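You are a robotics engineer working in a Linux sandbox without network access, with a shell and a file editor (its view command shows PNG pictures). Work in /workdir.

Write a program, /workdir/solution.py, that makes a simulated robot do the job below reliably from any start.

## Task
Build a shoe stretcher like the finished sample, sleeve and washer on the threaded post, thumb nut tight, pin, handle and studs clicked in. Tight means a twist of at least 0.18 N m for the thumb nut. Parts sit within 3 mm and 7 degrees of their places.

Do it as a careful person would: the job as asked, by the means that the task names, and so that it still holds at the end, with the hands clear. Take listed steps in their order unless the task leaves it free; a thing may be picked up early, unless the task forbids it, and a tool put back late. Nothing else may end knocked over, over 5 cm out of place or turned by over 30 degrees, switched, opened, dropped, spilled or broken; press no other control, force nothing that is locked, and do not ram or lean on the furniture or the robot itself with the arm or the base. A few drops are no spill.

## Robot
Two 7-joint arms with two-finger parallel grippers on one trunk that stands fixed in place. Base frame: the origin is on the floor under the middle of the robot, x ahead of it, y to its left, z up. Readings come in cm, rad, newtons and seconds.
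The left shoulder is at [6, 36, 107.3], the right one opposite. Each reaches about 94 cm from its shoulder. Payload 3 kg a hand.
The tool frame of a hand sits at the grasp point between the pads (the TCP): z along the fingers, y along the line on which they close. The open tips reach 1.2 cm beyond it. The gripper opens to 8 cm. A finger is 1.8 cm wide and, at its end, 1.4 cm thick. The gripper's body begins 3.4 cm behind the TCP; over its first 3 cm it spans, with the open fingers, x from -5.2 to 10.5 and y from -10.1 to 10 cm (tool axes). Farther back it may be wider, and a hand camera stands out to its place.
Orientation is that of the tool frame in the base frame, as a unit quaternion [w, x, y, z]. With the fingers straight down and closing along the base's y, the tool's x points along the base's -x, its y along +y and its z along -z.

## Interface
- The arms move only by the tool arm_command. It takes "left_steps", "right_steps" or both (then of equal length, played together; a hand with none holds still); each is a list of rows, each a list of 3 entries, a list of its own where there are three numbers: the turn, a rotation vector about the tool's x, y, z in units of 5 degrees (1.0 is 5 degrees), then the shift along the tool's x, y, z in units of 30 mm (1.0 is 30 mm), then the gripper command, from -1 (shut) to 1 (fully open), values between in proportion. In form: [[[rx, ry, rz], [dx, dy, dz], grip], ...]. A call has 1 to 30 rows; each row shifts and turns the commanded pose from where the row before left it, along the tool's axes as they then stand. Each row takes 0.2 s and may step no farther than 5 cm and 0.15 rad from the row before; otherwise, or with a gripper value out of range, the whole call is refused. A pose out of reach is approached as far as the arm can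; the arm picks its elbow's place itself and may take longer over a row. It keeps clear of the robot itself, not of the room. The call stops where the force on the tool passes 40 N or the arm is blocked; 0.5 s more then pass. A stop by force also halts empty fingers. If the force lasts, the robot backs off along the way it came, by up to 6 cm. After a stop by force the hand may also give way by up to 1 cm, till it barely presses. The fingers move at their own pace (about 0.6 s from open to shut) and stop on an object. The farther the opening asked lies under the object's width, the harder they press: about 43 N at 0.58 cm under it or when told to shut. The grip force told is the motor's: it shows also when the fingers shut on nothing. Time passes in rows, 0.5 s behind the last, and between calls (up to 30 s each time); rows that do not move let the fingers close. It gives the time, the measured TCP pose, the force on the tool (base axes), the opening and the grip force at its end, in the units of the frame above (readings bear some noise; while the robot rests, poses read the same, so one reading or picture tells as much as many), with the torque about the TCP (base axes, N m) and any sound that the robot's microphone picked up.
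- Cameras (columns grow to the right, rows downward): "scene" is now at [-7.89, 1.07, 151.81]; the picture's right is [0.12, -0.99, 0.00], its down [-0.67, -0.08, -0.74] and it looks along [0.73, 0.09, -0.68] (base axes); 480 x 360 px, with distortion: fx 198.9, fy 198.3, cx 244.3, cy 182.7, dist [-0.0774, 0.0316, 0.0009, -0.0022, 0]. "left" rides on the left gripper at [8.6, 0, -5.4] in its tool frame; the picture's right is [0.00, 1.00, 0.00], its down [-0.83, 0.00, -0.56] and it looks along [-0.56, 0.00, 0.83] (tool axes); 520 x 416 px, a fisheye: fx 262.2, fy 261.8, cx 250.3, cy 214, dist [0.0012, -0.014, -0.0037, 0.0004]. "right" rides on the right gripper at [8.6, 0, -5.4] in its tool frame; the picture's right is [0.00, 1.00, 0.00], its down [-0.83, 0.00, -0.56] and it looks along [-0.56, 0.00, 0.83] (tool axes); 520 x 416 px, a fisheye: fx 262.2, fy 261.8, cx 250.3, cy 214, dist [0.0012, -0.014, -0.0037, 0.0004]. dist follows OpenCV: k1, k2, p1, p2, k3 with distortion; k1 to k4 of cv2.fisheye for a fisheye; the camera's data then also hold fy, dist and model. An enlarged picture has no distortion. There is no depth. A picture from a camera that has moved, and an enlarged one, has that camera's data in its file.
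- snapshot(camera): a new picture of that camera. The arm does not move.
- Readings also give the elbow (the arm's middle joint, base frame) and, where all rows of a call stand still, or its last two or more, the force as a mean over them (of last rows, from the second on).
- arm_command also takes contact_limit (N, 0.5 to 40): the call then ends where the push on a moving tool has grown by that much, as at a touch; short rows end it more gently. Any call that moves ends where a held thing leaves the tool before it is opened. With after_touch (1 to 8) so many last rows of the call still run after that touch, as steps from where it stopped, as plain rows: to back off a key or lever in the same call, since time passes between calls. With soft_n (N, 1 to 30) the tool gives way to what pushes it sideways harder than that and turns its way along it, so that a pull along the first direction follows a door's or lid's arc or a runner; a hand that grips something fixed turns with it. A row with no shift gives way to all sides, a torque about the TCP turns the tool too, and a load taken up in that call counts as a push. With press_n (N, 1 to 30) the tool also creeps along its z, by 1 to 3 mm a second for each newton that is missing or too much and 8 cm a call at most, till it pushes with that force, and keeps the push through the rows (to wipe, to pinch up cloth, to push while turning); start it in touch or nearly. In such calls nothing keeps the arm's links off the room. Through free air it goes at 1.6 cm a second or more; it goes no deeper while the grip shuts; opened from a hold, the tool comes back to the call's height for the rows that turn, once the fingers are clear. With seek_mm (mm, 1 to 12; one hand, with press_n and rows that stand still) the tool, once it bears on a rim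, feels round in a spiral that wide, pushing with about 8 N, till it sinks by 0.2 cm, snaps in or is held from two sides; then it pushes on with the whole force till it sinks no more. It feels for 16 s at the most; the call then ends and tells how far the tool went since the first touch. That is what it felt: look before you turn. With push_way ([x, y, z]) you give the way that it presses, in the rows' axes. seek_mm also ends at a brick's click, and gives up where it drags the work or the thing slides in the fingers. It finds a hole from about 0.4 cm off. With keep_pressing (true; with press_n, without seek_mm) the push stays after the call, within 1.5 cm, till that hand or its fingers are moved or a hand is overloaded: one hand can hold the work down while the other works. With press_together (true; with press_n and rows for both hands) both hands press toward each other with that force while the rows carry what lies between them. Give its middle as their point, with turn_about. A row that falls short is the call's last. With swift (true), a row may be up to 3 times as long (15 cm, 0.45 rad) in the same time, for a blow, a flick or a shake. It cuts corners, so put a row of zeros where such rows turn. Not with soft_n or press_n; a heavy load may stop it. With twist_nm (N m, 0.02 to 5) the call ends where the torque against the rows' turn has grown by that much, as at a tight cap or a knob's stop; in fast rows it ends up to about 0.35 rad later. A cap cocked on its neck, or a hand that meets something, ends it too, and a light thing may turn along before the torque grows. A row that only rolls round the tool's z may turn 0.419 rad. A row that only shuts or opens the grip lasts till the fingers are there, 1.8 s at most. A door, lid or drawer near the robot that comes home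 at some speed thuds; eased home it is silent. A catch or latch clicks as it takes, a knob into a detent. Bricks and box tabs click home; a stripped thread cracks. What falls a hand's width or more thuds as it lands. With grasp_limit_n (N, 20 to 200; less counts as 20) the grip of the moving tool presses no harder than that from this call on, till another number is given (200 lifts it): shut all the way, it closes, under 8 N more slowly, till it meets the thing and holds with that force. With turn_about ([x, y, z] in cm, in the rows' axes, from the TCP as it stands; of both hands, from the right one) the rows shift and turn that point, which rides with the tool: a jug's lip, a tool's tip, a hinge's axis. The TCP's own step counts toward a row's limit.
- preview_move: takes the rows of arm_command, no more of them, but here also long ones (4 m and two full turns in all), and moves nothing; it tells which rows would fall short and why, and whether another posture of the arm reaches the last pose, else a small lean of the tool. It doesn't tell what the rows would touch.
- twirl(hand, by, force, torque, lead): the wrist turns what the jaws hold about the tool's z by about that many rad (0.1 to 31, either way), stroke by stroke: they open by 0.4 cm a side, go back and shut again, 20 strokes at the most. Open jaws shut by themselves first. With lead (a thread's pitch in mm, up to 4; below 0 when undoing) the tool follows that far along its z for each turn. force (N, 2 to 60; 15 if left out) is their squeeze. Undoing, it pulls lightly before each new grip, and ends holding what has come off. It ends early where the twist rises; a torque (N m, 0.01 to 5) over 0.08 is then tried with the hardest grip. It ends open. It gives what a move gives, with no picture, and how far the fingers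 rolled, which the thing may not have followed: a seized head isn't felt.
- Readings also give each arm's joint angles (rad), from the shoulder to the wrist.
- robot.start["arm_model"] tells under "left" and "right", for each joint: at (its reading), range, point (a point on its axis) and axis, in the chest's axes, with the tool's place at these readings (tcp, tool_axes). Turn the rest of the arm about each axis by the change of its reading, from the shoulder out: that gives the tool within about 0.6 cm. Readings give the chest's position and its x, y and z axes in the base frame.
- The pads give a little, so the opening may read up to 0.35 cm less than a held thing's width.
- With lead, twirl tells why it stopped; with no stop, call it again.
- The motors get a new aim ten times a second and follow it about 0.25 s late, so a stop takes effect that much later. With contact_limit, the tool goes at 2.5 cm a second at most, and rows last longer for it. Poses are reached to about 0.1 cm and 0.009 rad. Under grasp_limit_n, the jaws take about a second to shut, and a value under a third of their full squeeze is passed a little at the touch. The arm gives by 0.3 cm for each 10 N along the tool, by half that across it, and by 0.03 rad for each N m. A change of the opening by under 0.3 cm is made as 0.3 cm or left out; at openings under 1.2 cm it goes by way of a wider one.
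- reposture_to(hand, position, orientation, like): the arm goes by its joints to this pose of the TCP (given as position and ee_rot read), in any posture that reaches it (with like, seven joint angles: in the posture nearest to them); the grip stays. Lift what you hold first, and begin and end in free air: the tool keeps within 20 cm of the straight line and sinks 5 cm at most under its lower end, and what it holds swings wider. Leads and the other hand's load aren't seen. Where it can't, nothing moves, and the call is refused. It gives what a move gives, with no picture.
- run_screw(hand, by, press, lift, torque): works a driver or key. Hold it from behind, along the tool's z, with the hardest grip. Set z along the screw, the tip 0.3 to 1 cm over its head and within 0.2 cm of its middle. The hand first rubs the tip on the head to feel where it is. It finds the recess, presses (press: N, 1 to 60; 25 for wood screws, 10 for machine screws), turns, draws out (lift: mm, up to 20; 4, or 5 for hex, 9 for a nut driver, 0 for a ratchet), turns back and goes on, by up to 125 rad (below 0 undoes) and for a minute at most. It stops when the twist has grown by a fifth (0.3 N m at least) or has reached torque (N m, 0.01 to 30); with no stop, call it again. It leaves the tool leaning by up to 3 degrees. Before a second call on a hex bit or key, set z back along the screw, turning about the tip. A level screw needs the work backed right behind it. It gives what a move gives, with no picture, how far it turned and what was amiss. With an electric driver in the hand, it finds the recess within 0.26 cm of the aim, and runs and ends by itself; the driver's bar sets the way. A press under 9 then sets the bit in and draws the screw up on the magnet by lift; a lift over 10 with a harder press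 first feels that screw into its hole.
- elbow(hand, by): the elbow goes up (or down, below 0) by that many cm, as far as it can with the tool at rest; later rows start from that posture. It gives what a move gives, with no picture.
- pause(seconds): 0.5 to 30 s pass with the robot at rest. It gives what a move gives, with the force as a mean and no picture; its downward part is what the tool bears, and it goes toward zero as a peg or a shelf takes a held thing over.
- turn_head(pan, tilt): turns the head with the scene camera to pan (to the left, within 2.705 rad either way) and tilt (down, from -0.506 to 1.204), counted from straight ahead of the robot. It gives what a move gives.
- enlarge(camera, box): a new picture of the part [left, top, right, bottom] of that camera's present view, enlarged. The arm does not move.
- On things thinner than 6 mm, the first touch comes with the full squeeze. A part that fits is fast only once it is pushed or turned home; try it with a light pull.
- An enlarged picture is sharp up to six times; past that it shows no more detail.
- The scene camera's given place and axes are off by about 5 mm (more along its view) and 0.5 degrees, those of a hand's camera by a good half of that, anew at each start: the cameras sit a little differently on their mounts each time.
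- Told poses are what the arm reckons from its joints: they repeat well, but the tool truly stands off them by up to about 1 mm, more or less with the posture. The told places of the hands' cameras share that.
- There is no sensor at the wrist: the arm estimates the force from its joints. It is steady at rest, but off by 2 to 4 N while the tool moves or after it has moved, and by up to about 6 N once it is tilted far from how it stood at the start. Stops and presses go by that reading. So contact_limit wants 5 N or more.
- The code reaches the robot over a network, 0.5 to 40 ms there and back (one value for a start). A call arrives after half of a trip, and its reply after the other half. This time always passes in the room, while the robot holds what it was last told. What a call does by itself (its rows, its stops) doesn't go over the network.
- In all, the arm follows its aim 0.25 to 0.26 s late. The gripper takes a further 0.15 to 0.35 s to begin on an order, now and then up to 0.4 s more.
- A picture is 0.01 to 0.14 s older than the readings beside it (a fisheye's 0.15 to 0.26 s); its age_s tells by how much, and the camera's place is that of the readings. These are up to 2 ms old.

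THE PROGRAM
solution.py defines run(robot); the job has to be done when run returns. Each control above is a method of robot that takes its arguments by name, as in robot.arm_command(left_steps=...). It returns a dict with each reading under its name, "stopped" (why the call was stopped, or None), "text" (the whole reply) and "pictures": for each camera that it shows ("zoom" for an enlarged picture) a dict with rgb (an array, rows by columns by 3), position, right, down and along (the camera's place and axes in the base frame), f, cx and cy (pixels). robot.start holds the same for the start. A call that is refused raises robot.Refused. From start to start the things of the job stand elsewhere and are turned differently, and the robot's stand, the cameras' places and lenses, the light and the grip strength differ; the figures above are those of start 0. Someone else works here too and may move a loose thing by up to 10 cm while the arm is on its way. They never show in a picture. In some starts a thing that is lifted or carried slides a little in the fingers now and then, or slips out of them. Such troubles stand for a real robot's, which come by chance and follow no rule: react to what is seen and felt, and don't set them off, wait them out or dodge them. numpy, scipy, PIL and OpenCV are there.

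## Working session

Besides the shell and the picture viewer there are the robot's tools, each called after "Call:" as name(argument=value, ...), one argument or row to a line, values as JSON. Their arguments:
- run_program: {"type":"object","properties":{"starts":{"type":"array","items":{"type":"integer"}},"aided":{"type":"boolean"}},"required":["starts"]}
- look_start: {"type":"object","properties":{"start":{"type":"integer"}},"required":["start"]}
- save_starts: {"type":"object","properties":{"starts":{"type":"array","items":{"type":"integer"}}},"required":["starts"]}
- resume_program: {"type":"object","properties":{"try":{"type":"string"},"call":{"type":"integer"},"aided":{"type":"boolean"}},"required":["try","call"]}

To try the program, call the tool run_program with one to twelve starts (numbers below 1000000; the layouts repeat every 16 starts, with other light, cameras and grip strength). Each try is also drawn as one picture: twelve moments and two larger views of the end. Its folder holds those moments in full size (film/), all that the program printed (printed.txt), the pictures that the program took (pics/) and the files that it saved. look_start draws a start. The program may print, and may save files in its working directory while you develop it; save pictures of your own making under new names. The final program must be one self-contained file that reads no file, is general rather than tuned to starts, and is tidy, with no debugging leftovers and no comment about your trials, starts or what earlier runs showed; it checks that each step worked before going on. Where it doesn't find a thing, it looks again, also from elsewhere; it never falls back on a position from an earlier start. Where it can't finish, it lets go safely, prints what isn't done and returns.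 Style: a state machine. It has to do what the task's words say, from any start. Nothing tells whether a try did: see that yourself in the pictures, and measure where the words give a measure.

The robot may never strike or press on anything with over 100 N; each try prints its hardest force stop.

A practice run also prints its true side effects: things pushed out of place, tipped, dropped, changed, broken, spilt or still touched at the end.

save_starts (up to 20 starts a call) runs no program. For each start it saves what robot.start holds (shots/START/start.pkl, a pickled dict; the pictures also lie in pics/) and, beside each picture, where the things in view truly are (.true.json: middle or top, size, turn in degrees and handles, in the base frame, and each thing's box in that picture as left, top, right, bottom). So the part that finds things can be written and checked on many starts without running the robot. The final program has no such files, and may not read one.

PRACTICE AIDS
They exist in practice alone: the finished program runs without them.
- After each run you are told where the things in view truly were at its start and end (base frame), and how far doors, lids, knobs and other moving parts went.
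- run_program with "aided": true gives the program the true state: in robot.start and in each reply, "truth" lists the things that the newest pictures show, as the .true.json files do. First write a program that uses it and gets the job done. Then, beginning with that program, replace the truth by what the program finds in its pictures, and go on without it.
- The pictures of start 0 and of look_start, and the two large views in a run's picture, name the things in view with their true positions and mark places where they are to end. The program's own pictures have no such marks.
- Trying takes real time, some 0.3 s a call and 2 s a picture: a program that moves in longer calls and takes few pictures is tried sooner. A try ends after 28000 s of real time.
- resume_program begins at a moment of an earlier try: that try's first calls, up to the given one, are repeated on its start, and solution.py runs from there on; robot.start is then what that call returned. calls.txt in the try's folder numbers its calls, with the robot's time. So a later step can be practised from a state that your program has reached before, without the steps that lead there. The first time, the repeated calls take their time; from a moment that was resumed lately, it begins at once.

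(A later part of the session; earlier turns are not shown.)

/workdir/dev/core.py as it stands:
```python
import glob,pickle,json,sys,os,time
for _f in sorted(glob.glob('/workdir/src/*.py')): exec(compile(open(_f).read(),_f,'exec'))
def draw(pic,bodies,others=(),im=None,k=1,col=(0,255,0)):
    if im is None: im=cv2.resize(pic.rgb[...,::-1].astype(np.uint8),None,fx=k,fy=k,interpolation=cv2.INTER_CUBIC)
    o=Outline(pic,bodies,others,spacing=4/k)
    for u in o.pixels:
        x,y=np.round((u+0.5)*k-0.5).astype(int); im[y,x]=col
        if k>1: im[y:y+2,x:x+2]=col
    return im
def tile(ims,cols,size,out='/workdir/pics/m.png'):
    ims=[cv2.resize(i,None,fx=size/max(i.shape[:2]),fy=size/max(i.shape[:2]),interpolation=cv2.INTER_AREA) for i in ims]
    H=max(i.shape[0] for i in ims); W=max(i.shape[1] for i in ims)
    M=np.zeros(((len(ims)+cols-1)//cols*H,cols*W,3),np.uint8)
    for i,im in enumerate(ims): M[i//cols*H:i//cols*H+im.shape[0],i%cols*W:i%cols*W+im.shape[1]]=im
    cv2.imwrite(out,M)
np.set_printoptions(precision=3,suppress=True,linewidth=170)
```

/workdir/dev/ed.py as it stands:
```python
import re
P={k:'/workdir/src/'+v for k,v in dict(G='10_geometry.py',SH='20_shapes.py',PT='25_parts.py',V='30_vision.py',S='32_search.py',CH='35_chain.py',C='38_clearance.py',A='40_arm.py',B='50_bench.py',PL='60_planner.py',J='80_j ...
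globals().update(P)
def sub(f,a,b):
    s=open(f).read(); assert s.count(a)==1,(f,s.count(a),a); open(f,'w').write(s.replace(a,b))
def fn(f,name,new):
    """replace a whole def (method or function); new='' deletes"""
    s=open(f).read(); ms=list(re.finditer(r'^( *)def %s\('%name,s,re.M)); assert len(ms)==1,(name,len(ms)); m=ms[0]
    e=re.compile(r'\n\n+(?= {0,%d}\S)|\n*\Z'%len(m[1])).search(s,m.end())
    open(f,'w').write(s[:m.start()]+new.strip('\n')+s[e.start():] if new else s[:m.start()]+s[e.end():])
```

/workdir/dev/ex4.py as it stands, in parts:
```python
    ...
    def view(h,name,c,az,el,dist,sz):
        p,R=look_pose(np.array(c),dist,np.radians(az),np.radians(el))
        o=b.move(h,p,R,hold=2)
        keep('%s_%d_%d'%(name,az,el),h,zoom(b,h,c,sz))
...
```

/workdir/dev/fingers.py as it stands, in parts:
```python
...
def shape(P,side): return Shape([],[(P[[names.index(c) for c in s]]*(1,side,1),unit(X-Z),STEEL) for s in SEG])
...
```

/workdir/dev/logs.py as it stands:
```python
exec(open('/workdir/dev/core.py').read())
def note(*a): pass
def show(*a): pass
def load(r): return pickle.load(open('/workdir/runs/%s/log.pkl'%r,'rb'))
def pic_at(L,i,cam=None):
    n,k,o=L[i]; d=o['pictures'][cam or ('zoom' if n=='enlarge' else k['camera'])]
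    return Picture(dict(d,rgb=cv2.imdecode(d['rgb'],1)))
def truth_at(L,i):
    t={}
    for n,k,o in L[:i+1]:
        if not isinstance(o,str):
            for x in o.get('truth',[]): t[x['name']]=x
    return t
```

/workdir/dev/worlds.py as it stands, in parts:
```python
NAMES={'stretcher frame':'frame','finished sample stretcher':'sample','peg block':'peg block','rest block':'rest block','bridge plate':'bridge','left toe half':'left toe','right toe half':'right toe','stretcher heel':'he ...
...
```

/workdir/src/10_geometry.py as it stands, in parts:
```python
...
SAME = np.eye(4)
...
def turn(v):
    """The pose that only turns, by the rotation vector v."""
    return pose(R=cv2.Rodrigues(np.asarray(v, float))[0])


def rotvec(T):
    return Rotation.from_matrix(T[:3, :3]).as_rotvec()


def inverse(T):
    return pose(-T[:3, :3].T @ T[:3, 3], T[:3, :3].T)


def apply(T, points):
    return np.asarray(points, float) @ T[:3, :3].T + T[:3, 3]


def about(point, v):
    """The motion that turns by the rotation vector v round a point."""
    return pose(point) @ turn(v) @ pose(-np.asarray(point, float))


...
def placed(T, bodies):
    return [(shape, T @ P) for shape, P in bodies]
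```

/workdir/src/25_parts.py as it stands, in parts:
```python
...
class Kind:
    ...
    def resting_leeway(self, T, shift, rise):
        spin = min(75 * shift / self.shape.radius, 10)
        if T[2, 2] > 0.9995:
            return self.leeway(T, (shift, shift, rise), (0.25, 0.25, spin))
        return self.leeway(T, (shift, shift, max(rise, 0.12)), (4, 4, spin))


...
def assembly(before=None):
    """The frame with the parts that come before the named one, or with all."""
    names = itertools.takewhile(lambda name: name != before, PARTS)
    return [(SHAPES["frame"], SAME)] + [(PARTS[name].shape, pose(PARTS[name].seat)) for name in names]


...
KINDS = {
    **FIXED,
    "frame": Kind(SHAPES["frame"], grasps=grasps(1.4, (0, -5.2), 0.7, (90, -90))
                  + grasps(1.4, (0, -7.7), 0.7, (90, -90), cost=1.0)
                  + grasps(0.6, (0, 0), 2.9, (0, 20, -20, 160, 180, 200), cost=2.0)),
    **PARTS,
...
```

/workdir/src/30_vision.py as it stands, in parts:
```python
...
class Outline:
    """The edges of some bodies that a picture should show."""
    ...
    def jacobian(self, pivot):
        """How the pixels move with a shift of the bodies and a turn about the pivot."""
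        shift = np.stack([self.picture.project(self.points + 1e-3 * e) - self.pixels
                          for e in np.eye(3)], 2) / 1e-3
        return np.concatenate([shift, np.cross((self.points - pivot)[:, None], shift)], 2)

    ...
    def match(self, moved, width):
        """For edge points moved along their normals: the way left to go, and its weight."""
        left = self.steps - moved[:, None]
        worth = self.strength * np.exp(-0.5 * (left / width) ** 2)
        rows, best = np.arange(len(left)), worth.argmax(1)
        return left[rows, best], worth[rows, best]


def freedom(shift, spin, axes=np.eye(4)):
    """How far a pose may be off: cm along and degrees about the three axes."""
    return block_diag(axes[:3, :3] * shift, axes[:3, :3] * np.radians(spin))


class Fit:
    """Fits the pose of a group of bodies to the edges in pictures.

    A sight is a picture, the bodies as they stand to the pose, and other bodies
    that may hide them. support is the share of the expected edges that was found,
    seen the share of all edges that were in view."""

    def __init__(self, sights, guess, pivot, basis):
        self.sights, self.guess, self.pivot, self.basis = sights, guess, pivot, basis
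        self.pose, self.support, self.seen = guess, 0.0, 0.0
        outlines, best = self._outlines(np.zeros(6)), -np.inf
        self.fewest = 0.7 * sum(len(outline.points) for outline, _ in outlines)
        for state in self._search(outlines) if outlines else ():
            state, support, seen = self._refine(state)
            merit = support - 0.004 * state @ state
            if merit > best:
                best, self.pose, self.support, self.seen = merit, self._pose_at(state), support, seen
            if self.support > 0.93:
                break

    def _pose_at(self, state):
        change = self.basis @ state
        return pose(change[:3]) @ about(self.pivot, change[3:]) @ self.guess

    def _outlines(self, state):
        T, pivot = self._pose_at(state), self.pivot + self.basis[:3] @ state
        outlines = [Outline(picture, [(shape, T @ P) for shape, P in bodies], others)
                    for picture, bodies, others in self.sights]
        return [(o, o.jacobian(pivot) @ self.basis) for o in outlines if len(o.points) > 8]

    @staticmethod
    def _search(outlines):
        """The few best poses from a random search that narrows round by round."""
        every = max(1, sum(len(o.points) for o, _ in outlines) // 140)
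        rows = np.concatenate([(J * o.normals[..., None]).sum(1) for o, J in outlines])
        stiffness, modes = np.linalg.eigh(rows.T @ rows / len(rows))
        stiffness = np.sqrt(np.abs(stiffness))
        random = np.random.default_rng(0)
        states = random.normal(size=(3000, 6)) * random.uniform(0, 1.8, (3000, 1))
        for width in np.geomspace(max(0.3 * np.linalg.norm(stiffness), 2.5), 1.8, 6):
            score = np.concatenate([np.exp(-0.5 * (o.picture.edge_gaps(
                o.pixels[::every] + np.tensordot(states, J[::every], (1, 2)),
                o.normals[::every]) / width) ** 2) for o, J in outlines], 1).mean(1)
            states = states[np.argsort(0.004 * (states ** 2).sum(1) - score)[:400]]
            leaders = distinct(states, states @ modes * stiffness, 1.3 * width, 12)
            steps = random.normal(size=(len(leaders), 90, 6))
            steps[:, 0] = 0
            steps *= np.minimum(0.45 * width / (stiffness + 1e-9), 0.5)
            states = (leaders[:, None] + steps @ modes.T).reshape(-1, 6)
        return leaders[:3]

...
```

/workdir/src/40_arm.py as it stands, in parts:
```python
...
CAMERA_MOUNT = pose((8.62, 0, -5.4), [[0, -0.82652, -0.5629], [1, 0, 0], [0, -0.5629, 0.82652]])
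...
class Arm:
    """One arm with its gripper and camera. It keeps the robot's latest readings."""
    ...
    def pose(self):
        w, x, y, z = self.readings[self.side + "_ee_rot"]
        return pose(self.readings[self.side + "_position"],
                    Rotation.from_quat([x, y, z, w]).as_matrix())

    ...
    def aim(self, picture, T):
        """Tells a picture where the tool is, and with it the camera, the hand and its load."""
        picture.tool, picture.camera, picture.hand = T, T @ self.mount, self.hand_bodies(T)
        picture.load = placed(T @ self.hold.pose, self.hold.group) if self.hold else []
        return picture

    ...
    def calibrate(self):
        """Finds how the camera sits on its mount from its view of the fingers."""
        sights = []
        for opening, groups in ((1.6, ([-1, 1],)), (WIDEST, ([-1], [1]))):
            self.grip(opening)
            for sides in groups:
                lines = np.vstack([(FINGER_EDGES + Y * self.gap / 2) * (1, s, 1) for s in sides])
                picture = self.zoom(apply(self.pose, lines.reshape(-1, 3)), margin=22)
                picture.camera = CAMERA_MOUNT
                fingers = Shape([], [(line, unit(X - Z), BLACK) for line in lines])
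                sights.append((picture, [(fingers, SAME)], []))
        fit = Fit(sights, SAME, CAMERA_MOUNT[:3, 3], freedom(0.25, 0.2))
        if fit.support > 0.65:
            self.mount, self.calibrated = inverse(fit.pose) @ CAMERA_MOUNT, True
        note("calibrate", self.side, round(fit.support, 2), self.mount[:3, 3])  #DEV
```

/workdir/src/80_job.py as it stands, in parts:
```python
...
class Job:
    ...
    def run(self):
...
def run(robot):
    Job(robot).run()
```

```bash
cd /workdir && cat dev/worlds.py dev/replay.py; python3 - <<'E'
exec(open('/workdir/dev/logs.py').read())
L=load('024_start6'); t=truth_at(L,len(L)-1)
for k,v in t.items(): print(k,{a:b for a,b in v.items() if a not in('name','box','boxes')})
E
grep -E "see |frame sup" runs/024_start13/notes.txt | head -8
```

```text
NAMES={'stretcher frame':'frame','finished sample stretcher':'sample','peg block':'peg block','rest block':'rest block','bridge plate':'bridge','left toe half':'left toe','right toe half':'right toe','stretcher heel':'heel','thumb nut':'nut','stretcher handle':'handle'}
def world(s):
    W={}
    for f in glob.glob('/workdir/shots/%d/pics/*.true.json'%s):
        for t in json.load(open(f))['things']:
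            n=NAMES.get(t['name'],'sleeve' if 'sleeve' in t['name'] else None)
            if 'lock pin' in t['name']: W.setdefault('peg block',flat(*t['centre'][:2],76,np.radians(t['yaw']))@pose((2,0,0)))
            if not n: continue
            R=turn(Z*np.radians(t['yaw']))@(turn(X*np.radians(t['tilt'])) if n=='handle' else SAME)
            T=pose(t['centre'])@R@pose(-KINDS[n].shape.middle)
            T[2,3]={'bridge':77.2,'handle':76.8 if t['tilt']>45 else 81.2}.get(n,76); W[n]=T
    if 'sample' not in W: W['sample']=pose({8:(91,14.5,76),10:(71,9.5,76),11:(71,29.5,76)}[s])
    if s==9: W['handle']=pose((68.24,-11.05,78.24),Rotation.from_matrix([[-.04,.56,-.83],[-.87,-.43,-.24],[-.49,.71,.5]]).as_matrix())
    for n,k in(('washer',0),('pin',0),('right stud',0),('left stud',1)): W[n]=W['peg block']@HOMES[n][k][1]
    return W
def jitter(s):
    r=np.random.default_rng(s); W=world(s%16); d=np.array([r.choice([61,66,71,76,81,86,91])-W['sample'][0,3],r.choice([5,10,15,20,25])+4.5-W['sample'][1,3],0])
    W={n:pose(d)@T for n,T in W.items()}; B=Bench(); B.lying=W; B.measure_extent(); P=Planner(B,[])
    for n in('frame','sleeve','nut','heel','left toe','right toe','handle'):
        if n=='handle' and W[n][2,3]>77: continue
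        for i in range(30):
            c=apply(W[n],KINDS[n].shape.middle); a=r.uniform(-3,3) if n in('heel','handle','nut') else r.uniform(-.15,.15)+np.pi*(n=='frame')*(r.random()<.2)
            T=pose((*r.uniform(-6,6,2),0))@about(c,Z*a)@W[n]; p=apply(T,KINDS[n].shape.points)
            if P.on_table(p[None])[0] and not touches(p,B.bodies(n),1.5).any(): W[n]=T; break
    return W
"""replay.py run...: runs the program on a log up to the end of the first survey"""
exec(open('/workdir/dev/logs.py').read())
np.set_printoptions(precision=1)
class End(Exception): pass
class R:
    class Refused(Exception): pass
    def __init__(s,L): s.L=L; s.i=0; s.start=s.un(L[0][2])
    def un(s,o): return dict(o,pictures={c:dict(p,rgb=cv2.imdecode(p['rgb'],1)) for c,p in o.get('pictures',{}).items()})
    def __getattr__(s,n):
        def f(**k):
            L=s.L; j=s.i+1
            while L[j][0] in('enlarge','snapshot','pause'): j+=1
            if n=='pause': return s.un(L[s.i+1][2] if L[s.i+1][0]=='pause' else L[s.i][2])
            if n in('enlarge','snapshot'):
                c=[x for x in L[s.i+1:j] if x[0]==n and x[1]['camera']==k['camera']]
                return s.un(min(c,key=lambda x:np.abs(np.subtract(x[1].get('box',0),k.get('box',0))).sum())[2])
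            s.i=j; return s.un(L[j][2])
        return f
OUT=[]
def note(*a):
    if 'found' in a[0]: OUT.append('%s %s'%(a[1],a[2][1:])+(' %s %s'%a[3:] if a[1] in sys.argv else ''))
    if a[0] in('SETBACK','plan'): OUT.append(str(a[:3])); raise End
for r in sys.argv[1:]:
    if '_start' not in r: continue
    OUT.clear()
    try: run(R(load(r)))
    except End: pass
    print(r,', '.join(OUT))
stretcher frame {'centre': [82.7, -3.7, 78.4], 'size': [5.0, 23.9, 4.8], 'yaw': -3.0, 'tilt': 0, 'foot_top_z': [76.0, 80.8]}
spreader sleeve {'centre': [78.0, 13.9, 77.3], 'size': [1.4, 1.4, 2.7], 'yaw': -128.0, 'tilt': 0, 'foot_top_z': [76.0, 78.7]}
left toe half {'centre': [73.2, 24.3, 77.3], 'size': [3.4, 11.8, 2.8], 'yaw': 106.0, 'tilt': 90, 'foot_top_z': [75.2, 79.4]}
right toe half {'centre': [80.8, 26.8, 77.4], 'size': [3.4, 11.8, 2.8], 'yaw': 10.0, 'tilt': 0, 'foot_top_z': [76.0, 78.8]}
bridge plate {'centre': [74.3, -12.4, 77.4], 'size': [5.4, 1.8, 0.4], 'yaw': -71.0, 'tilt': 0, 'foot_top_z': [77.2, 77.6]}
washer {'centre': [67.4, -9.6, 79.0], 'size': [1.8, 1.8, 0.2], 'yaw': -88.0, 'tilt': 0, 'foot_top_z': [78.9, 79.1]}
stretcher heel {'centre': [76.5, -22.5, 78.0], 'size': [4.6, 5.0, 4.0], 'yaw': -126.0, 'tilt': 0, 'foot_top_z': [76.0, 80.0]}
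thumb nut {'centre': [82.3, -32.4, 76.7], 'size': [2.8, 2.8, 1.4], 'yaw': -44.0, 'tilt': 0, 'foot_top_z': [76.0, 77.4]}
lock pin {'centre': [66.9, 3.6, 78.0], 'size': [1.7, 1.7, 4.0], 'yaw': -88.0, 'tilt': 0, 'foot_top_z': [76.0, 80.0]}
stretcher handle {'centre': [78.8, -4.7, 76.7], 'size': [6.4, 1.6, 5.0], 'yaw': -90.0, 'tilt': 87, 'foot_top_z': [75.8, 77.6]}
pressure stud {'centre': [66.7, 8.4, 78.4], 'size': [1.8, 1.8, 2.1], 'yaw': -88.0, 'tilt': 0, 'foot_top_z': [77.3, 79.4]}
peg block {'centre': [67.0, 1.6, 77.4], 'size': [27.0, 3.6, 2.9], 'yaw': -88.0, 'tilt': 0, 'foot_top_z': [76.0, 78.9]}
rest block {'centre': [74.3, -12.4, 76.6], 'size': [3.0, 4.0, 1.2], 'yaw': -71.0, 'tilt': 0, 'foot_top_z': [76.0, 77.2]}
finished sample stretcher {'centre': [91.0, 15.0, 78.8], 'size': [7.1, 28.9, 5.6], 'yaw': 0.0, 'tilt': 0, 'foot_top_z': [76.0, 81.6]}
sample sign {'centre': [92.0, -7.5, 77.7], 'size': [9.0, 4.0, 3.5], 'yaw': -90.0, 'tilt': 0, 'foot_top_z': [76.0, 79.5]}
inspection card {'centre': [103.0, 5.0, 76.1], 'size': [12.7, 7.6, 0.2], 'yaw': -86.0, 'tilt': 0, 'foot_top_z': [75.9, 76.3]}
shoe box lid {'centre': [105.1, -24.9, 99.8], 'size': [19.0, 29.0, 6.2], 'yaw': -90.0, 'tilt': 0, 'foot_top_z': [96.7, 102.9]}
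empty size 38 shoe box {'centre': [105.1, -24.9, 98.3], 'size': [18.3, 28.3, 8.7], 'yaw': -90.0, 'tilt': 0, 'foot_top_z': [94.0, 102.7]}
stapler arm {'centre': [109.1, 25.0, 80.1], 'handles': [[105.1, 25.7, 81.6]], 'moves': 'turns', 'axis': [-0.17, -0.98, 0.0], 'pivot': [114.8, 24.0, 78.4], 'now': -0.0, 'shut_open': [0.0, 9.0]}
[53 56s]   see sleeve sup 0.94 seen 1.00 [78.69 19.92 75.94] moved [ 0.14  0.05 -0.06] [-0.   0.3 -0. ]
[65 67s]   frame sup 0.88 seen 0.58 [75.19  9.76 75.93] moved [ 0.09  0.05 -0.07] [-0.1  0.4  0. ]
[74 81s]   frame sup 0.92 seen 0.60 [74.82  9.32 75.91] moved [-0.36 -0.44 -0.02] [0.1 0.  1.3]
[74 81s]   see sleeve sup 0.93 seen 0.85 [74.89  9.35 76.24] moved [0.07 0.03 0.02] [-0.2 -0.1  0. ]
[80 87s]   see right toe sup 0.98 seen 1.00 [71.78 21.   75.99] moved [ 0.08  0.07 -0.01] [ 0.   0.2 -0.1]
[93 101s]   frame sup 0.79 seen 0.38 [74.83  9.32 75.86] moved [ 0.01  0.   -0.14] [-0.   0.3  0. ]
[100 113s]   frame sup 0.86 seen 0.50 [74.84  9.28 75.87] moved [ 0.   -0.05  0.02] [-0.  -0.  -0.2]
[100 113s]   see right toe sup 0.97 seen 0.98 [74.89  9.31 76.26] moved [0.05 0.03 0.09] [ 0.  -0.2  0.6]
```

```bash
cd /workdir && cp -r src /tmp/src_0615 && mkdir -p dev/backup && cp -r src dev/backup/src_0615 && python3 - <<'E'
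exec(open('dev/ed.py').read())
sub(V,'''    that may hide them. support is the share of the expected edges that was found,
    seen the share of all edges that were in view."""

    def __init__(self, sights, guess, pivot, basis):
        self.sights, self.guess, self.pivot, self.basis = sights, guess, pivot, basis
        self.pose, self.support, self.seen = guess, 0.0, 0.0
        outlines, best = self._outlines(np.zeros(6)), -np.inf
''','''    that may hide them. The pose holds for the last sight; the cameras of the others
    may stand off by the discord. support is the share of the expected edges that
    was found, seen the share of all edges that were in view."""

    def __init__(self, sights, guess, pivot, basis, discord=0.06):
        offset = freedom(discord, 0)[:, :3 * (len(sights) > 1)]
        self.bases = [np.hstack([basis, offset * (sight is not sights[-1])]) for sight in sights]
        self.sights, self.guess, self.pivot = sights, guess, pivot
        self.pose, self.support, self.seen = guess, 0.0, 0.0
        outlines, best = self._outlines(np.zeros(6 + offset.shape[1])), -np.inf
''')
sub(V,'''                best, self.pose, self.support, self.seen = merit, self._pose_at(state), support, seen
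''','''                best, self.support, self.seen = merit, support, seen
                self.pose = self._moved(self.bases[-1] @ state)
''')
fn(V,'_pose_at','''    def _moved(self, change):
        return pose(change[:3]) @ about(self.pivot, change[3:]) @ self.guess
''')
fn(V,'_outlines','''    def _outlines(self, state):
        """The outline in each sight, and how its pixels move with the state."""
        result = []
        for (picture, bodies, others), basis in zip(self.sights, self.bases):
            outline = Outline(picture, placed(self._moved(basis @ state), bodies), others)
            if len(outline.points) > 8:
                result.append((outline, outline.jacobian(self.pivot + basis[:3] @ state) @ basis))
        return result
''')
sub(V,'states = random.normal(size=(3000, 6)) *','states = random.normal(size=(3000, len(modes))) *')
sub(V,'steps = random.normal(size=(len(leaders), 90, 6))','steps = random.normal(size=(len(leaders), 90, len(modes)))')
sub(V,'.reshape(-1, 6)','.reshape(-1, len(modes))')
sub(A,'freedom(0.25, 0.2))','freedom(0.25, 0.2), discord=0.0)')
sub(V,'[:, :3 * (len(sights) > 1)]','[:, :3 * (len(sights) > 1 and discord > 0)]')
E
cat > dev/t_fit.py <<'E'
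"""t_fit.py run...: redo the two-view fits of a log"""
exec(open('/workdir/dev/logs.py').read()); exec(open('/workdir/dev/worlds.py').read())
import re
NAMES.update({'spreader sleeve':'sleeve','washer':'washer','lock pin':'pin'})
def bench_at(L,i):
    W={}
    for t in truth_at(L,i).values():
        n=NAMES.get(t['name'])
        if n:
            R=turn(Z*np.radians(t['yaw']))@(turn(X*np.radians(t['tilt'])) if n=='handle' else SAME)
            W[n]=pose(t['centre'])@R@pose(-KINDS[n].shape.middle)
    return W
def cases(r):
    L=load(r); mounts={}; st=''; part=None
    rd=dict(L[0][2]); 
    def pic(i):
        rd=dict(L[0][2])
        for n,k,o in L[1:i]:
            if n not in('enlarge','snapshot') and not isinstance(o,str): rd.update(o)
        side=L[i][1]['camera']; a=Arm(None,side,rd); a.mount=mounts[side]; p=pic_at(L,i)
        return a.aim(p,pose(a.pose[:3,3],(p.camera@inverse(CAMERA_MOUNT))[:3,:3]))
    done=[]
    for l in open('/workdir/runs/%s/notes.txt'%r):
        m=re.match(r'\[(\d+) (\d+)s\] +(.*)',l)
        if not m: continue
        i,x=int(m[1]),m[3]; f=[float(v) for v in re.findall(r'-?\d+\.?\d*',x)]
        if x.startswith('calibrate'): mounts[x.split()[1]]=pose(f[1:4],CAMERA_MOUNT[:3,:3])
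        if x.startswith('=='): st=x[3:]
        if x.startswith('plan'): part=re.match(r'plan (.*) (left|right) grasp',x)[1]
        if x.startswith('CHECK') and 'True' in x: done.append(part)
        if (x.startswith('see') and st=='fetch') or (x.startswith('frame sup') and st in('fetch','present')):
            ids=[j for j in range(i+1) if L[j][0]=='enlarge'][-2:]
            yield i,st,part,x.startswith('see'),f,[pic(j) for j in ids],bench_at(L,i),list(done)
if __name__=='__main__':
  for r in sys.argv[1:]:
    for i,st,part,see,f,pics,W,done in cases(r):
        out=[]
        if see:
            if part in('handle','frame'): continue
            T=W.get(part)
            if T is None: T=pose(f[2:5]); T[2,3]=78.2
            if part=='pin' and T[2,3]<79.3: T[2,3]=78.8
            kind=KINDS[part]; oth=[(KINDS[n].shape,P) for n,P in W.items() if n!=part]
            sights=[(p,[(kind.shape,SAME)],p.hand+oth) for p in pics]; piv=apply(T,kind.shape.middle); basis=kind.resting_leeway(T,.3,.1)
        else:
            T=W['frame'].copy(); T[2,3]=76; oth=[(KINDS[n].shape,P) for n,P in W.items() if n not in done+['frame']]
            sights=[(p,assembly(part),p.hand+oth) for p in pics]; piv=apply(T,KINDS[part].seat); basis=freedom((.25,.25,.1),(.15,.15,1.5))
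        for d in(0,.06,.12):
            F=Fit(sights,T,piv,basis,d); e=apply(F.pose@inverse(T),piv)-piv
            out.append('%.2f [%5.2f %5.2f %5.2f]'%(F.support,*e))
        print('%4d %-5s %-10s %.2f | '%(i,'see' if see else 'frame',part,f[0])+' | '.join(out),flush=True)
E
(python3 dev/t_fit.py 024_start13 > /tmp/a.txt &  python3 dev/t_fit.py 024_start3 024_start8 > /tmp/b.txt; wait); cat /tmp/a.txt /tmp/b.txt
```

```text
  53 see   sleeve     0.94 | 0.62 [-0.00  0.04 -0.07] | 0.99 [-0.03  0.06 -0.04] | 0.99 [-0.02  0.06 -0.04]
  65 frame sleeve     0.88 | 0.62 [-0.08  0.11 -0.09] | 0.95 [-0.01  0.07 -0.15] | 0.95 [-0.01  0.07 -0.15]
  80 see   right toe  0.98 | 0.98 [ 0.08  0.01 -0.06] | 0.98 [ 0.09  0.00 -0.09] | 0.98 [ 0.09  0.00 -0.09]
  93 frame right toe  0.79 | 0.65 [ 0.04 -0.00 -0.22] | 0.81 [ 0.07 -0.07 -0.19] | 0.80 [ 0.07 -0.07 -0.20]
 106 see   left toe   0.87 | 0.87 [-0.03 -0.06 -0.06] | 0.89 [-0.03 -0.07 -0.05] | 0.89 [-0.03 -0.07 -0.05]
 118 frame left toe   0.69 | 0.64 [ 0.04 -0.03 -0.09] | 0.73 [ 0.09 -0.06 -0.11] | 0.73 [ 0.09 -0.07 -0.11]
 131 see   bridge     0.98 | 0.96 [ 0.02 -0.16 -0.05] | 0.97 [ 0.01 -0.16 -0.09] | 0.97 [ 0.00 -0.16 -0.10]
 142 frame bridge     0.53 | 0.45 [ 0.08  0.07 -0.04] | 0.68 [ 0.08  0.03 -0.01] | 0.68 [ 0.08  0.03 -0.02]
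 157 see   washer     0.95 | 0.68 [-0.06  0.09 -0.17] | 0.88 [-0.13  0.09 -0.11] | 0.89 [-0.12  0.09 -0.12]
 170 frame washer     0.76 | 0.49 [-0.08  0.01 -0.03] | 0.81 [-0.09  0.04 -0.10] | 0.82 [-0.09  0.04 -0.10]
 185 see   nut        0.72 | 0.62 [-0.01  0.03 -0.02] | 0.97 [ 0.02 -0.02  0.03] | 0.97 [ 0.02 -0.02  0.03]
 200 frame nut        0.75 | 0.72 [-0.04 -0.03 -0.02] | 0.76 [-0.02 -0.03  0.02] | 0.77 [-0.02 -0.03  0.02]
 238 frame nut        0.75 | 0.63 [ 0.03  0.02 -0.05] | 0.79 [ 0.04  0.01 -0.04] | 0.78 [ 0.04  0.01 -0.04]
 238 see   nut        0.99 | 0.80 [ 0.04  0.02 -0.08] | 0.98 [ 0.05  0.00 -0.09] | 0.98 [ 0.05 -0.00 -0.09]
 452 see   heel       0.87 | 0.89 [-0.00 -0.01 -0.00] | 0.89 [ 0.00 -0.01 -0.00] | 0.89 [ 0.00 -0.01 -0.00]
 464 frame heel       0.87 | 0.81 [-0.03  0.10 -0.03] | 0.85 [-0.04 -0.02  0.01] | 0.86 [-0.04 -0.10  0.03]
 477 see   pin        0.69 | 0.67 [ 0.04  0.04 -0.02] | 0.68 [ 0.03  0.02  0.01] | 0.68 [ 0.03  0.02  0.01]
 489 frame pin        0.77 | 0.76 [ 0.08  0.02 -0.02] | 0.79 [ 0.06 -0.01  0.04] | 0.79 [ 0.06 -0.01  0.04]
 520 frame handle     0.66 | 0.65 [-0.12 -0.12 -0.01] | 0.66 [-0.12 -0.11 -0.01] | 0.66 [-0.12 -0.11 -0.02]
 543 frame handle     0.67 | 0.67 [ 0.10  0.01 -0.06] | 0.78 [-0.10  0.02  0.05] | 0.78 [-0.10  0.02  0.06]
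 567 see   right stud 0.81 | 0.57 [ 0.07  0.08 -0.12] | 0.99 [ 0.04  0.13 -0.08] | 0.99 [ 0.04  0.13 -0.08]
 582 frame right stud 0.68 | 0.51 [-0.13  0.03 -0.08] | 0.70 [-0.10  0.09 -0.06] | 0.70 [-0.10  0.09 -0.06]
 599 see   left stud  0.67 | 0.56 [ 0.04  0.12 -0.11] | 1.00 [ 0.02  0.15 -0.07] | 1.00 [ 0.02  0.15 -0.07]
 612 frame left stud  0.59 | 0.53 [ 0.03  0.00 -0.10] | 0.68 [-0.03  0.09 -0.07] | 0.68 [-0.03  0.09 -0.07]
  81 see   sleeve     0.96 | 0.96 [-0.00  0.07  0.01] | 1.00 [-0.03  0.05  0.04] | 1.00 [-0.03  0.05  0.04]
  92 frame sleeve     0.87 | 0.86 [ 0.07  0.02  0.00] | 0.92 [ 0.09  0.05 -0.07] | 0.92 [ 0.09  0.05 -0.07]
 111 see   right toe  0.95 | 0.96 [ 0.01  0.06  0.01] | 0.96 [ 0.02  0.05 -0.01] | 0.96 [ 0.02  0.05 -0.01]
 127 frame right toe  0.75 | 0.72 [ 0.05  0.05 -0.06] | 0.76 [ 0.04  0.08 -0.07] | 0.75 [ 0.05  0.10 -0.04]
 143 see   left toe   0.96 | 0.96 [ 0.03  0.11  0.02] | 0.96 [ 0.02  0.11 -0.01] | 0.96 [ 0.02  0.11 -0.01]
 155 frame left toe   0.72 | 0.81 [ 0.10  0.09 -0.03] | 0.82 [ 0.10  0.09 -0.01] | 0.82 [ 0.10  0.09 -0.01]
 172 see   bridge     0.91 | 0.92 [ 0.01  0.04 -0.06] | 0.92 [-0.02  0.04 -0.03] | 0.93 [-0.02  0.04 -0.03]
 183 frame bridge     0.70 | 0.69 [ 0.04  0.11 -0.06] | 0.76 [ 0.04  0.19 -0.14] | 0.75 [ 0.03  0.20 -0.13]
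 199 see   washer     0.90 | 0.96 [ 0.04 -0.02 -0.04] | 0.93 [-0.00 -0.01 -0.01] | 0.93 [-0.01 -0.01 -0.00]
 211 frame washer     0.83 | 0.81 [ 0.03  0.05 -0.04] | 0.84 [ 0.04  0.05 -0.05] | 0.84 [ 0.04  0.05 -0.05]
 225 see   nut        1.00 | 1.00 [ 0.05  0.09 -0.03] | 0.99 [ 0.01  0.08  0.00] | 0.99 [ 0.01  0.08  0.00]
 237 frame nut        0.72 | 0.72 [ 0.07  0.07 -0.04] | 0.76 [ 0.07  0.09 -0.08] | 0.76 [ 0.07  0.09 -0.08]
 262 frame nut        0.75 | 0.74 [ 0.01  0.08 -0.02] | 0.77 [ 0.01  0.06 -0.04] | 0.77 [ 0.01  0.06 -0.04]
 262 see   nut        0.98 | 0.99 [ 0.07  0.06 -0.04] | 0.99 [ 0.07  0.09 -0.02] | 0.99 [ 0.07  0.10 -0.02]
 524 frame nut        0.69 | 0.67 [-0.02  0.09 -0.03] | 0.70 [-0.02  0.07 -0.07] | 0.70 [-0.02  0.07 -0.07]
 524 see   nut        0.99 | 0.99 [ 0.07  0.09 -0.07] | 0.99 [ 0.07  0.11 -0.05] | 0.99 [ 0.07  0.11 -0.05]
 817 see   heel       0.91 | 0.92 [-0.03 -0.01 -0.02] | 0.94 [-0.03 -0.01 -0.03] | 0.94 [-0.03 -0.01 -0.03]
 829 frame heel       0.92 | 0.84 [ 0.02  0.08 -0.01] | 0.85 [ 0.02  0.03  0.00] | 0.85 [ 0.03 -0.00  0.02]
 842 see   pin        0.54 | 0.54 [ 0.02  0.05 -0.03] | 0.65 [-0.01  0.02  0.01] | 0.66 [-0.01  0.02  0.01]
 853 frame pin        0.72 | 0.71 [ 0.09  0.10 -0.01] | 0.71 [ 0.09  0.10  0.00] | 0.71 [ 0.09  0.10  0.00]
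 919 frame handle     0.67 | 0.66 [-0.14  0.11 -0.00] | 0.71 [-0.13  0.07 -0.02] | 0.72 [-0.13  0.06 -0.03]
 931 frame handle     0.83 | 0.83 [-0.00  0.05  0.01] | 0.84 [-0.01  0.04  0.02] | 0.84 [-0.01  0.05  0.02]
 952 see   right stud 0.69 | 1.00 [ 0.01  0.02 -0.01] | 1.00 [ 0.01  0.01 -0.02] | 1.00 [ 0.01  0.01 -0.03]
 965 frame right stud 0.47 | 0.60 [ 0.11  0.06 -0.02] | 0.73 [ 0.13  0.10 -0.01] | 0.73 [ 0.13  0.10 -0.01]
1002 see   right stud 0.57 | 0.76 [ 0.01  0.02 -0.05] | 1.00 [ 0.00  0.04 -0.04] | 1.00 [ 0.00  0.04 -0.04]
1014 frame right stud 0.64 | 0.72 [ 0.08  0.08 -0.01] | 0.75 [ 0.09  0.09 -0.01] | 0.76 [ 0.09  0.09 -0.01]
1032 see   left stud  0.67 | 0.94 [ 0.01  0.03 -0.05] | 1.00 [-0.00  0.05 -0.03] | 1.00 [-0.00  0.05 -0.03]
1043 frame left stud  0.65 | 0.67 [ 0.01 -0.02 -0.04] | 0.67 [ 0.01 -0.02 -0.03] | 0.67 [ 0.01 -0.02 -0.03]
  50 see   sleeve     0.95 | 0.76 [-0.07 -0.09 -0.11] | 0.99 [-0.07 -0.10 -0.10] | 0.99 [-0.07 -0.10 -0.10]
  61 frame sleeve     0.87 | 0.84 [-0.03 -0.15 -0.19] | 0.87 [-0.05 -0.14 -0.23] | 0.87 [-0.05 -0.14 -0.23]
  80 see   right toe  0.95 | 0.96 [ 0.05 -0.02  0.04] | 0.97 [ 0.05  0.00  0.06] | 0.97 [ 0.05  0.00  0.06]
  92 frame right toe  0.79 | 0.73 [-0.01 -0.10  0.03] | 0.79 [-0.04 -0.09 -0.02] | 0.79 [-0.03 -0.06  0.00]
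 108 see   left toe   0.21 | 0.93 [ 0.05 -0.05  0.04] | 0.95 [ 0.05 -0.02  0.07] | 0.95 [ 0.05 -0.02  0.08]
 142 see   left toe   0.98 | 0.98 [ 0.04 -0.02  0.06] | 0.97 [ 0.04 -0.02  0.05] | 0.97 [ 0.04 -0.02  0.05]
 153 frame left toe   0.67 | 0.71 [ 0.06 -0.16  0.06] | 0.74 [ 0.07 -0.17  0.06] | 0.73 [ 0.07 -0.17  0.06]
 171 see   bridge     0.67 | 0.68 [-0.06  0.03 -0.16] | 0.95 [-0.07  0.04 -0.17] | 0.95 [-0.07  0.04 -0.17]
 182 frame bridge     0.55 | 0.49 [-0.04 -0.07 -0.31] | 0.49 [-0.02 -0.07 -0.27] | 0.49 [-0.03 -0.07 -0.33]
 198 see   washer     0.91 | 0.70 [-0.05 -0.04 -0.22] | 0.91 [-0.11 -0.06 -0.14] | 0.91 [-0.12 -0.06 -0.13]
 211 frame washer     0.66 | 0.64 [-0.02 -0.06 -0.22] | 0.66 [-0.03 -0.07 -0.26] | 0.66 [-0.03 -0.07 -0.26]
 227 see   nut        0.97 | 0.98 [-0.00 -0.01 -0.11] | 0.98 [-0.01 -0.01 -0.10] | 0.98 [-0.01 -0.01 -0.10]
 238 frame nut        0.56 | 0.54 [-0.01 -0.06 -0.17] | 0.57 [-0.03 -0.07 -0.25] | 0.56 [-0.04 -0.08 -0.26]
 253 frame nut        0.70 | 0.69 [ 0.02 -0.02  0.08] | 0.71 [ 0.02 -0.01  0.09] | 0.72 [ 0.02 -0.01  0.09]
 253 see   nut        0.99 | 0.98 [ 0.01 -0.07  0.05] | 0.98 [ 0.00 -0.03  0.07] | 0.99 [ 0.00 -0.03  0.07]
```

```bash
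cd /workdir && grep -h calibrate runs/02[2-4]*/notes.txt | cut -c1-70 | paste - - ; python3 dev/brief.py 024_start8 | head -12; cat > /tmp/v.py <<'E'
import sys; sys.argv=['x']
__name__='x'
exec(open('/workdir/dev/t_fit.py').read())
ims=[]
for i,st,part,see,f,pics,W,done in cases('024_start8'):
    if i in(182,238) and not see:
        T=W['frame'].copy(); T[2,3]=76; oth=[(KINDS[n].shape,P) for n,P in W.items() if n not in done+['frame']]
        sights=[(p,assembly(part),p.hand+oth) for p in pics]; piv=apply(T,KINDS[part].seat); basis=freedom((.25,.25,.1),(.15,.15,1.5))
        F=Fit(sights,T,piv,basis); print(F.support,np.degrees(rotvec(F.pose@inverse(T))))
        for s in sights:
            G=Fit([s],F.pose,piv,freedom(.06,0.01)); print(G.support); ims.append(draw(s[0],placed(G.pose,s[1]),s[2]))
tile(ims,2,640)
E
python3 /tmp/v.py
```

```text
[8 5s] calibrate left 0.97 [ 8.6   0.   -5.41]	[16 10s] calibrate right 0.94 [ 8.47 -0.07 -5.  ]
[8 5s] calibrate left 0.94 [ 8.62  0.08 -5.23]	[16 10s] calibrate right 0.96 [ 8.7  -0.04 -5.08]
[8 5s] calibrate left 0.95 [ 8.92  0.12 -5.69]	[16 10s] calibrate right 0.95 [ 8.61  0.15 -4.98]
[8 5s] calibrate left 0.94 [ 8.73  0.11 -5.18]	[16 11s] calibrate right 0.94 [ 8.36  0.12 -5.22]
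    arm.calibrate()	  File "solution.py", line 1190, in calibrate
    arm.calibrate()	  File "solution.py", line 1190, in calibrate
    arm.calibrate()	  File "solution.py", line 1190, in calibrate
    arm.calibrate()	  File "solution.py", line 1190, in calibrate
    arm.calibrate()	  File "solution.py", line 1190, in calibrate
    arm.calibrate()	  File "solution.py", line 1190, in calibrate
[8 5s] calibrate left 0.96 [ 8.6   0.   -5.41]	[16 11s] calibrate right 0.94 [ 8.47 -0.07 -5.  ]
[8 5s] calibrate left 0.91 [ 8.61  0.4  -5.03]	[16 10s] calibrate right 0.91 [ 8.74 -0.44 -5.25]
[8 5s] calibrate left 0.95 [ 8.51  0.23 -5.17]	[16 10s] calibrate right 0.94 [ 8.65 -0.33 -5.28]
[8 5s] calibrate left 0.93 [ 8.37 -0.07 -5.16]	[16 11s] calibrate right 0.92 [ 8.76 -0.13 -5.5 ]
[8 5s] calibrate left 0.94 [ 8.32 -0.17 -5.39]	[16 10s] calibrate right 0.94 [ 8.88  0.24 -5.47]
[8 5s] calibrate left 0.94 [ 8.73  0.11 -5.18]	[16 11s] calibrate right 0.94 [ 8.36  0.12 -5.22]
--- 024_start8

43 26s sleeve R1:0 s.95 h.96 f.87 h.99 D0.04 f.90 s.92 => 0.03/0.3
72 80s right toe L0:0 s.95 h.96 f.79 h.94 D0.03 f.89 s.96 => 0.07/0.4
102 123s left toe L14:0 W s.21 !!the left toe is not where it was expected@108
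135 142s left toe L14:0 s.98 h.97 f.67 h.94 D0.09 f.73 s.99 => 0.02/0.7
163 184s bridge R4:0 s.67 h.94 f.55 h.95 D0.05 f.69 s.83 => 0.08/1.2
192 224s washer R1:0 s.91 h.98! f.66 h.84 D0.2 f.76 s.88 => -0.03/0.4
221 262s nut R1:0 s.97 h.00 f.56 h.97 D0.64
246 295s nut L0:0 f.70 s.99 h.99 !!the fingers did not close on the rail@266
293 348s frame L42:0>73,11 s.73 !!the fingers met something above the frame@304
323 388s frame L42:0>73,11 s.76 !!the fingers met something above the frame@332
0.49040867389491244 [-0.151  0.158  0.503]
0.5581737849779087
0.44571428571428573
0.5742215785662563 [-0.207  0.41   0.346]
0.6292134831460674
0.513262599469496
```

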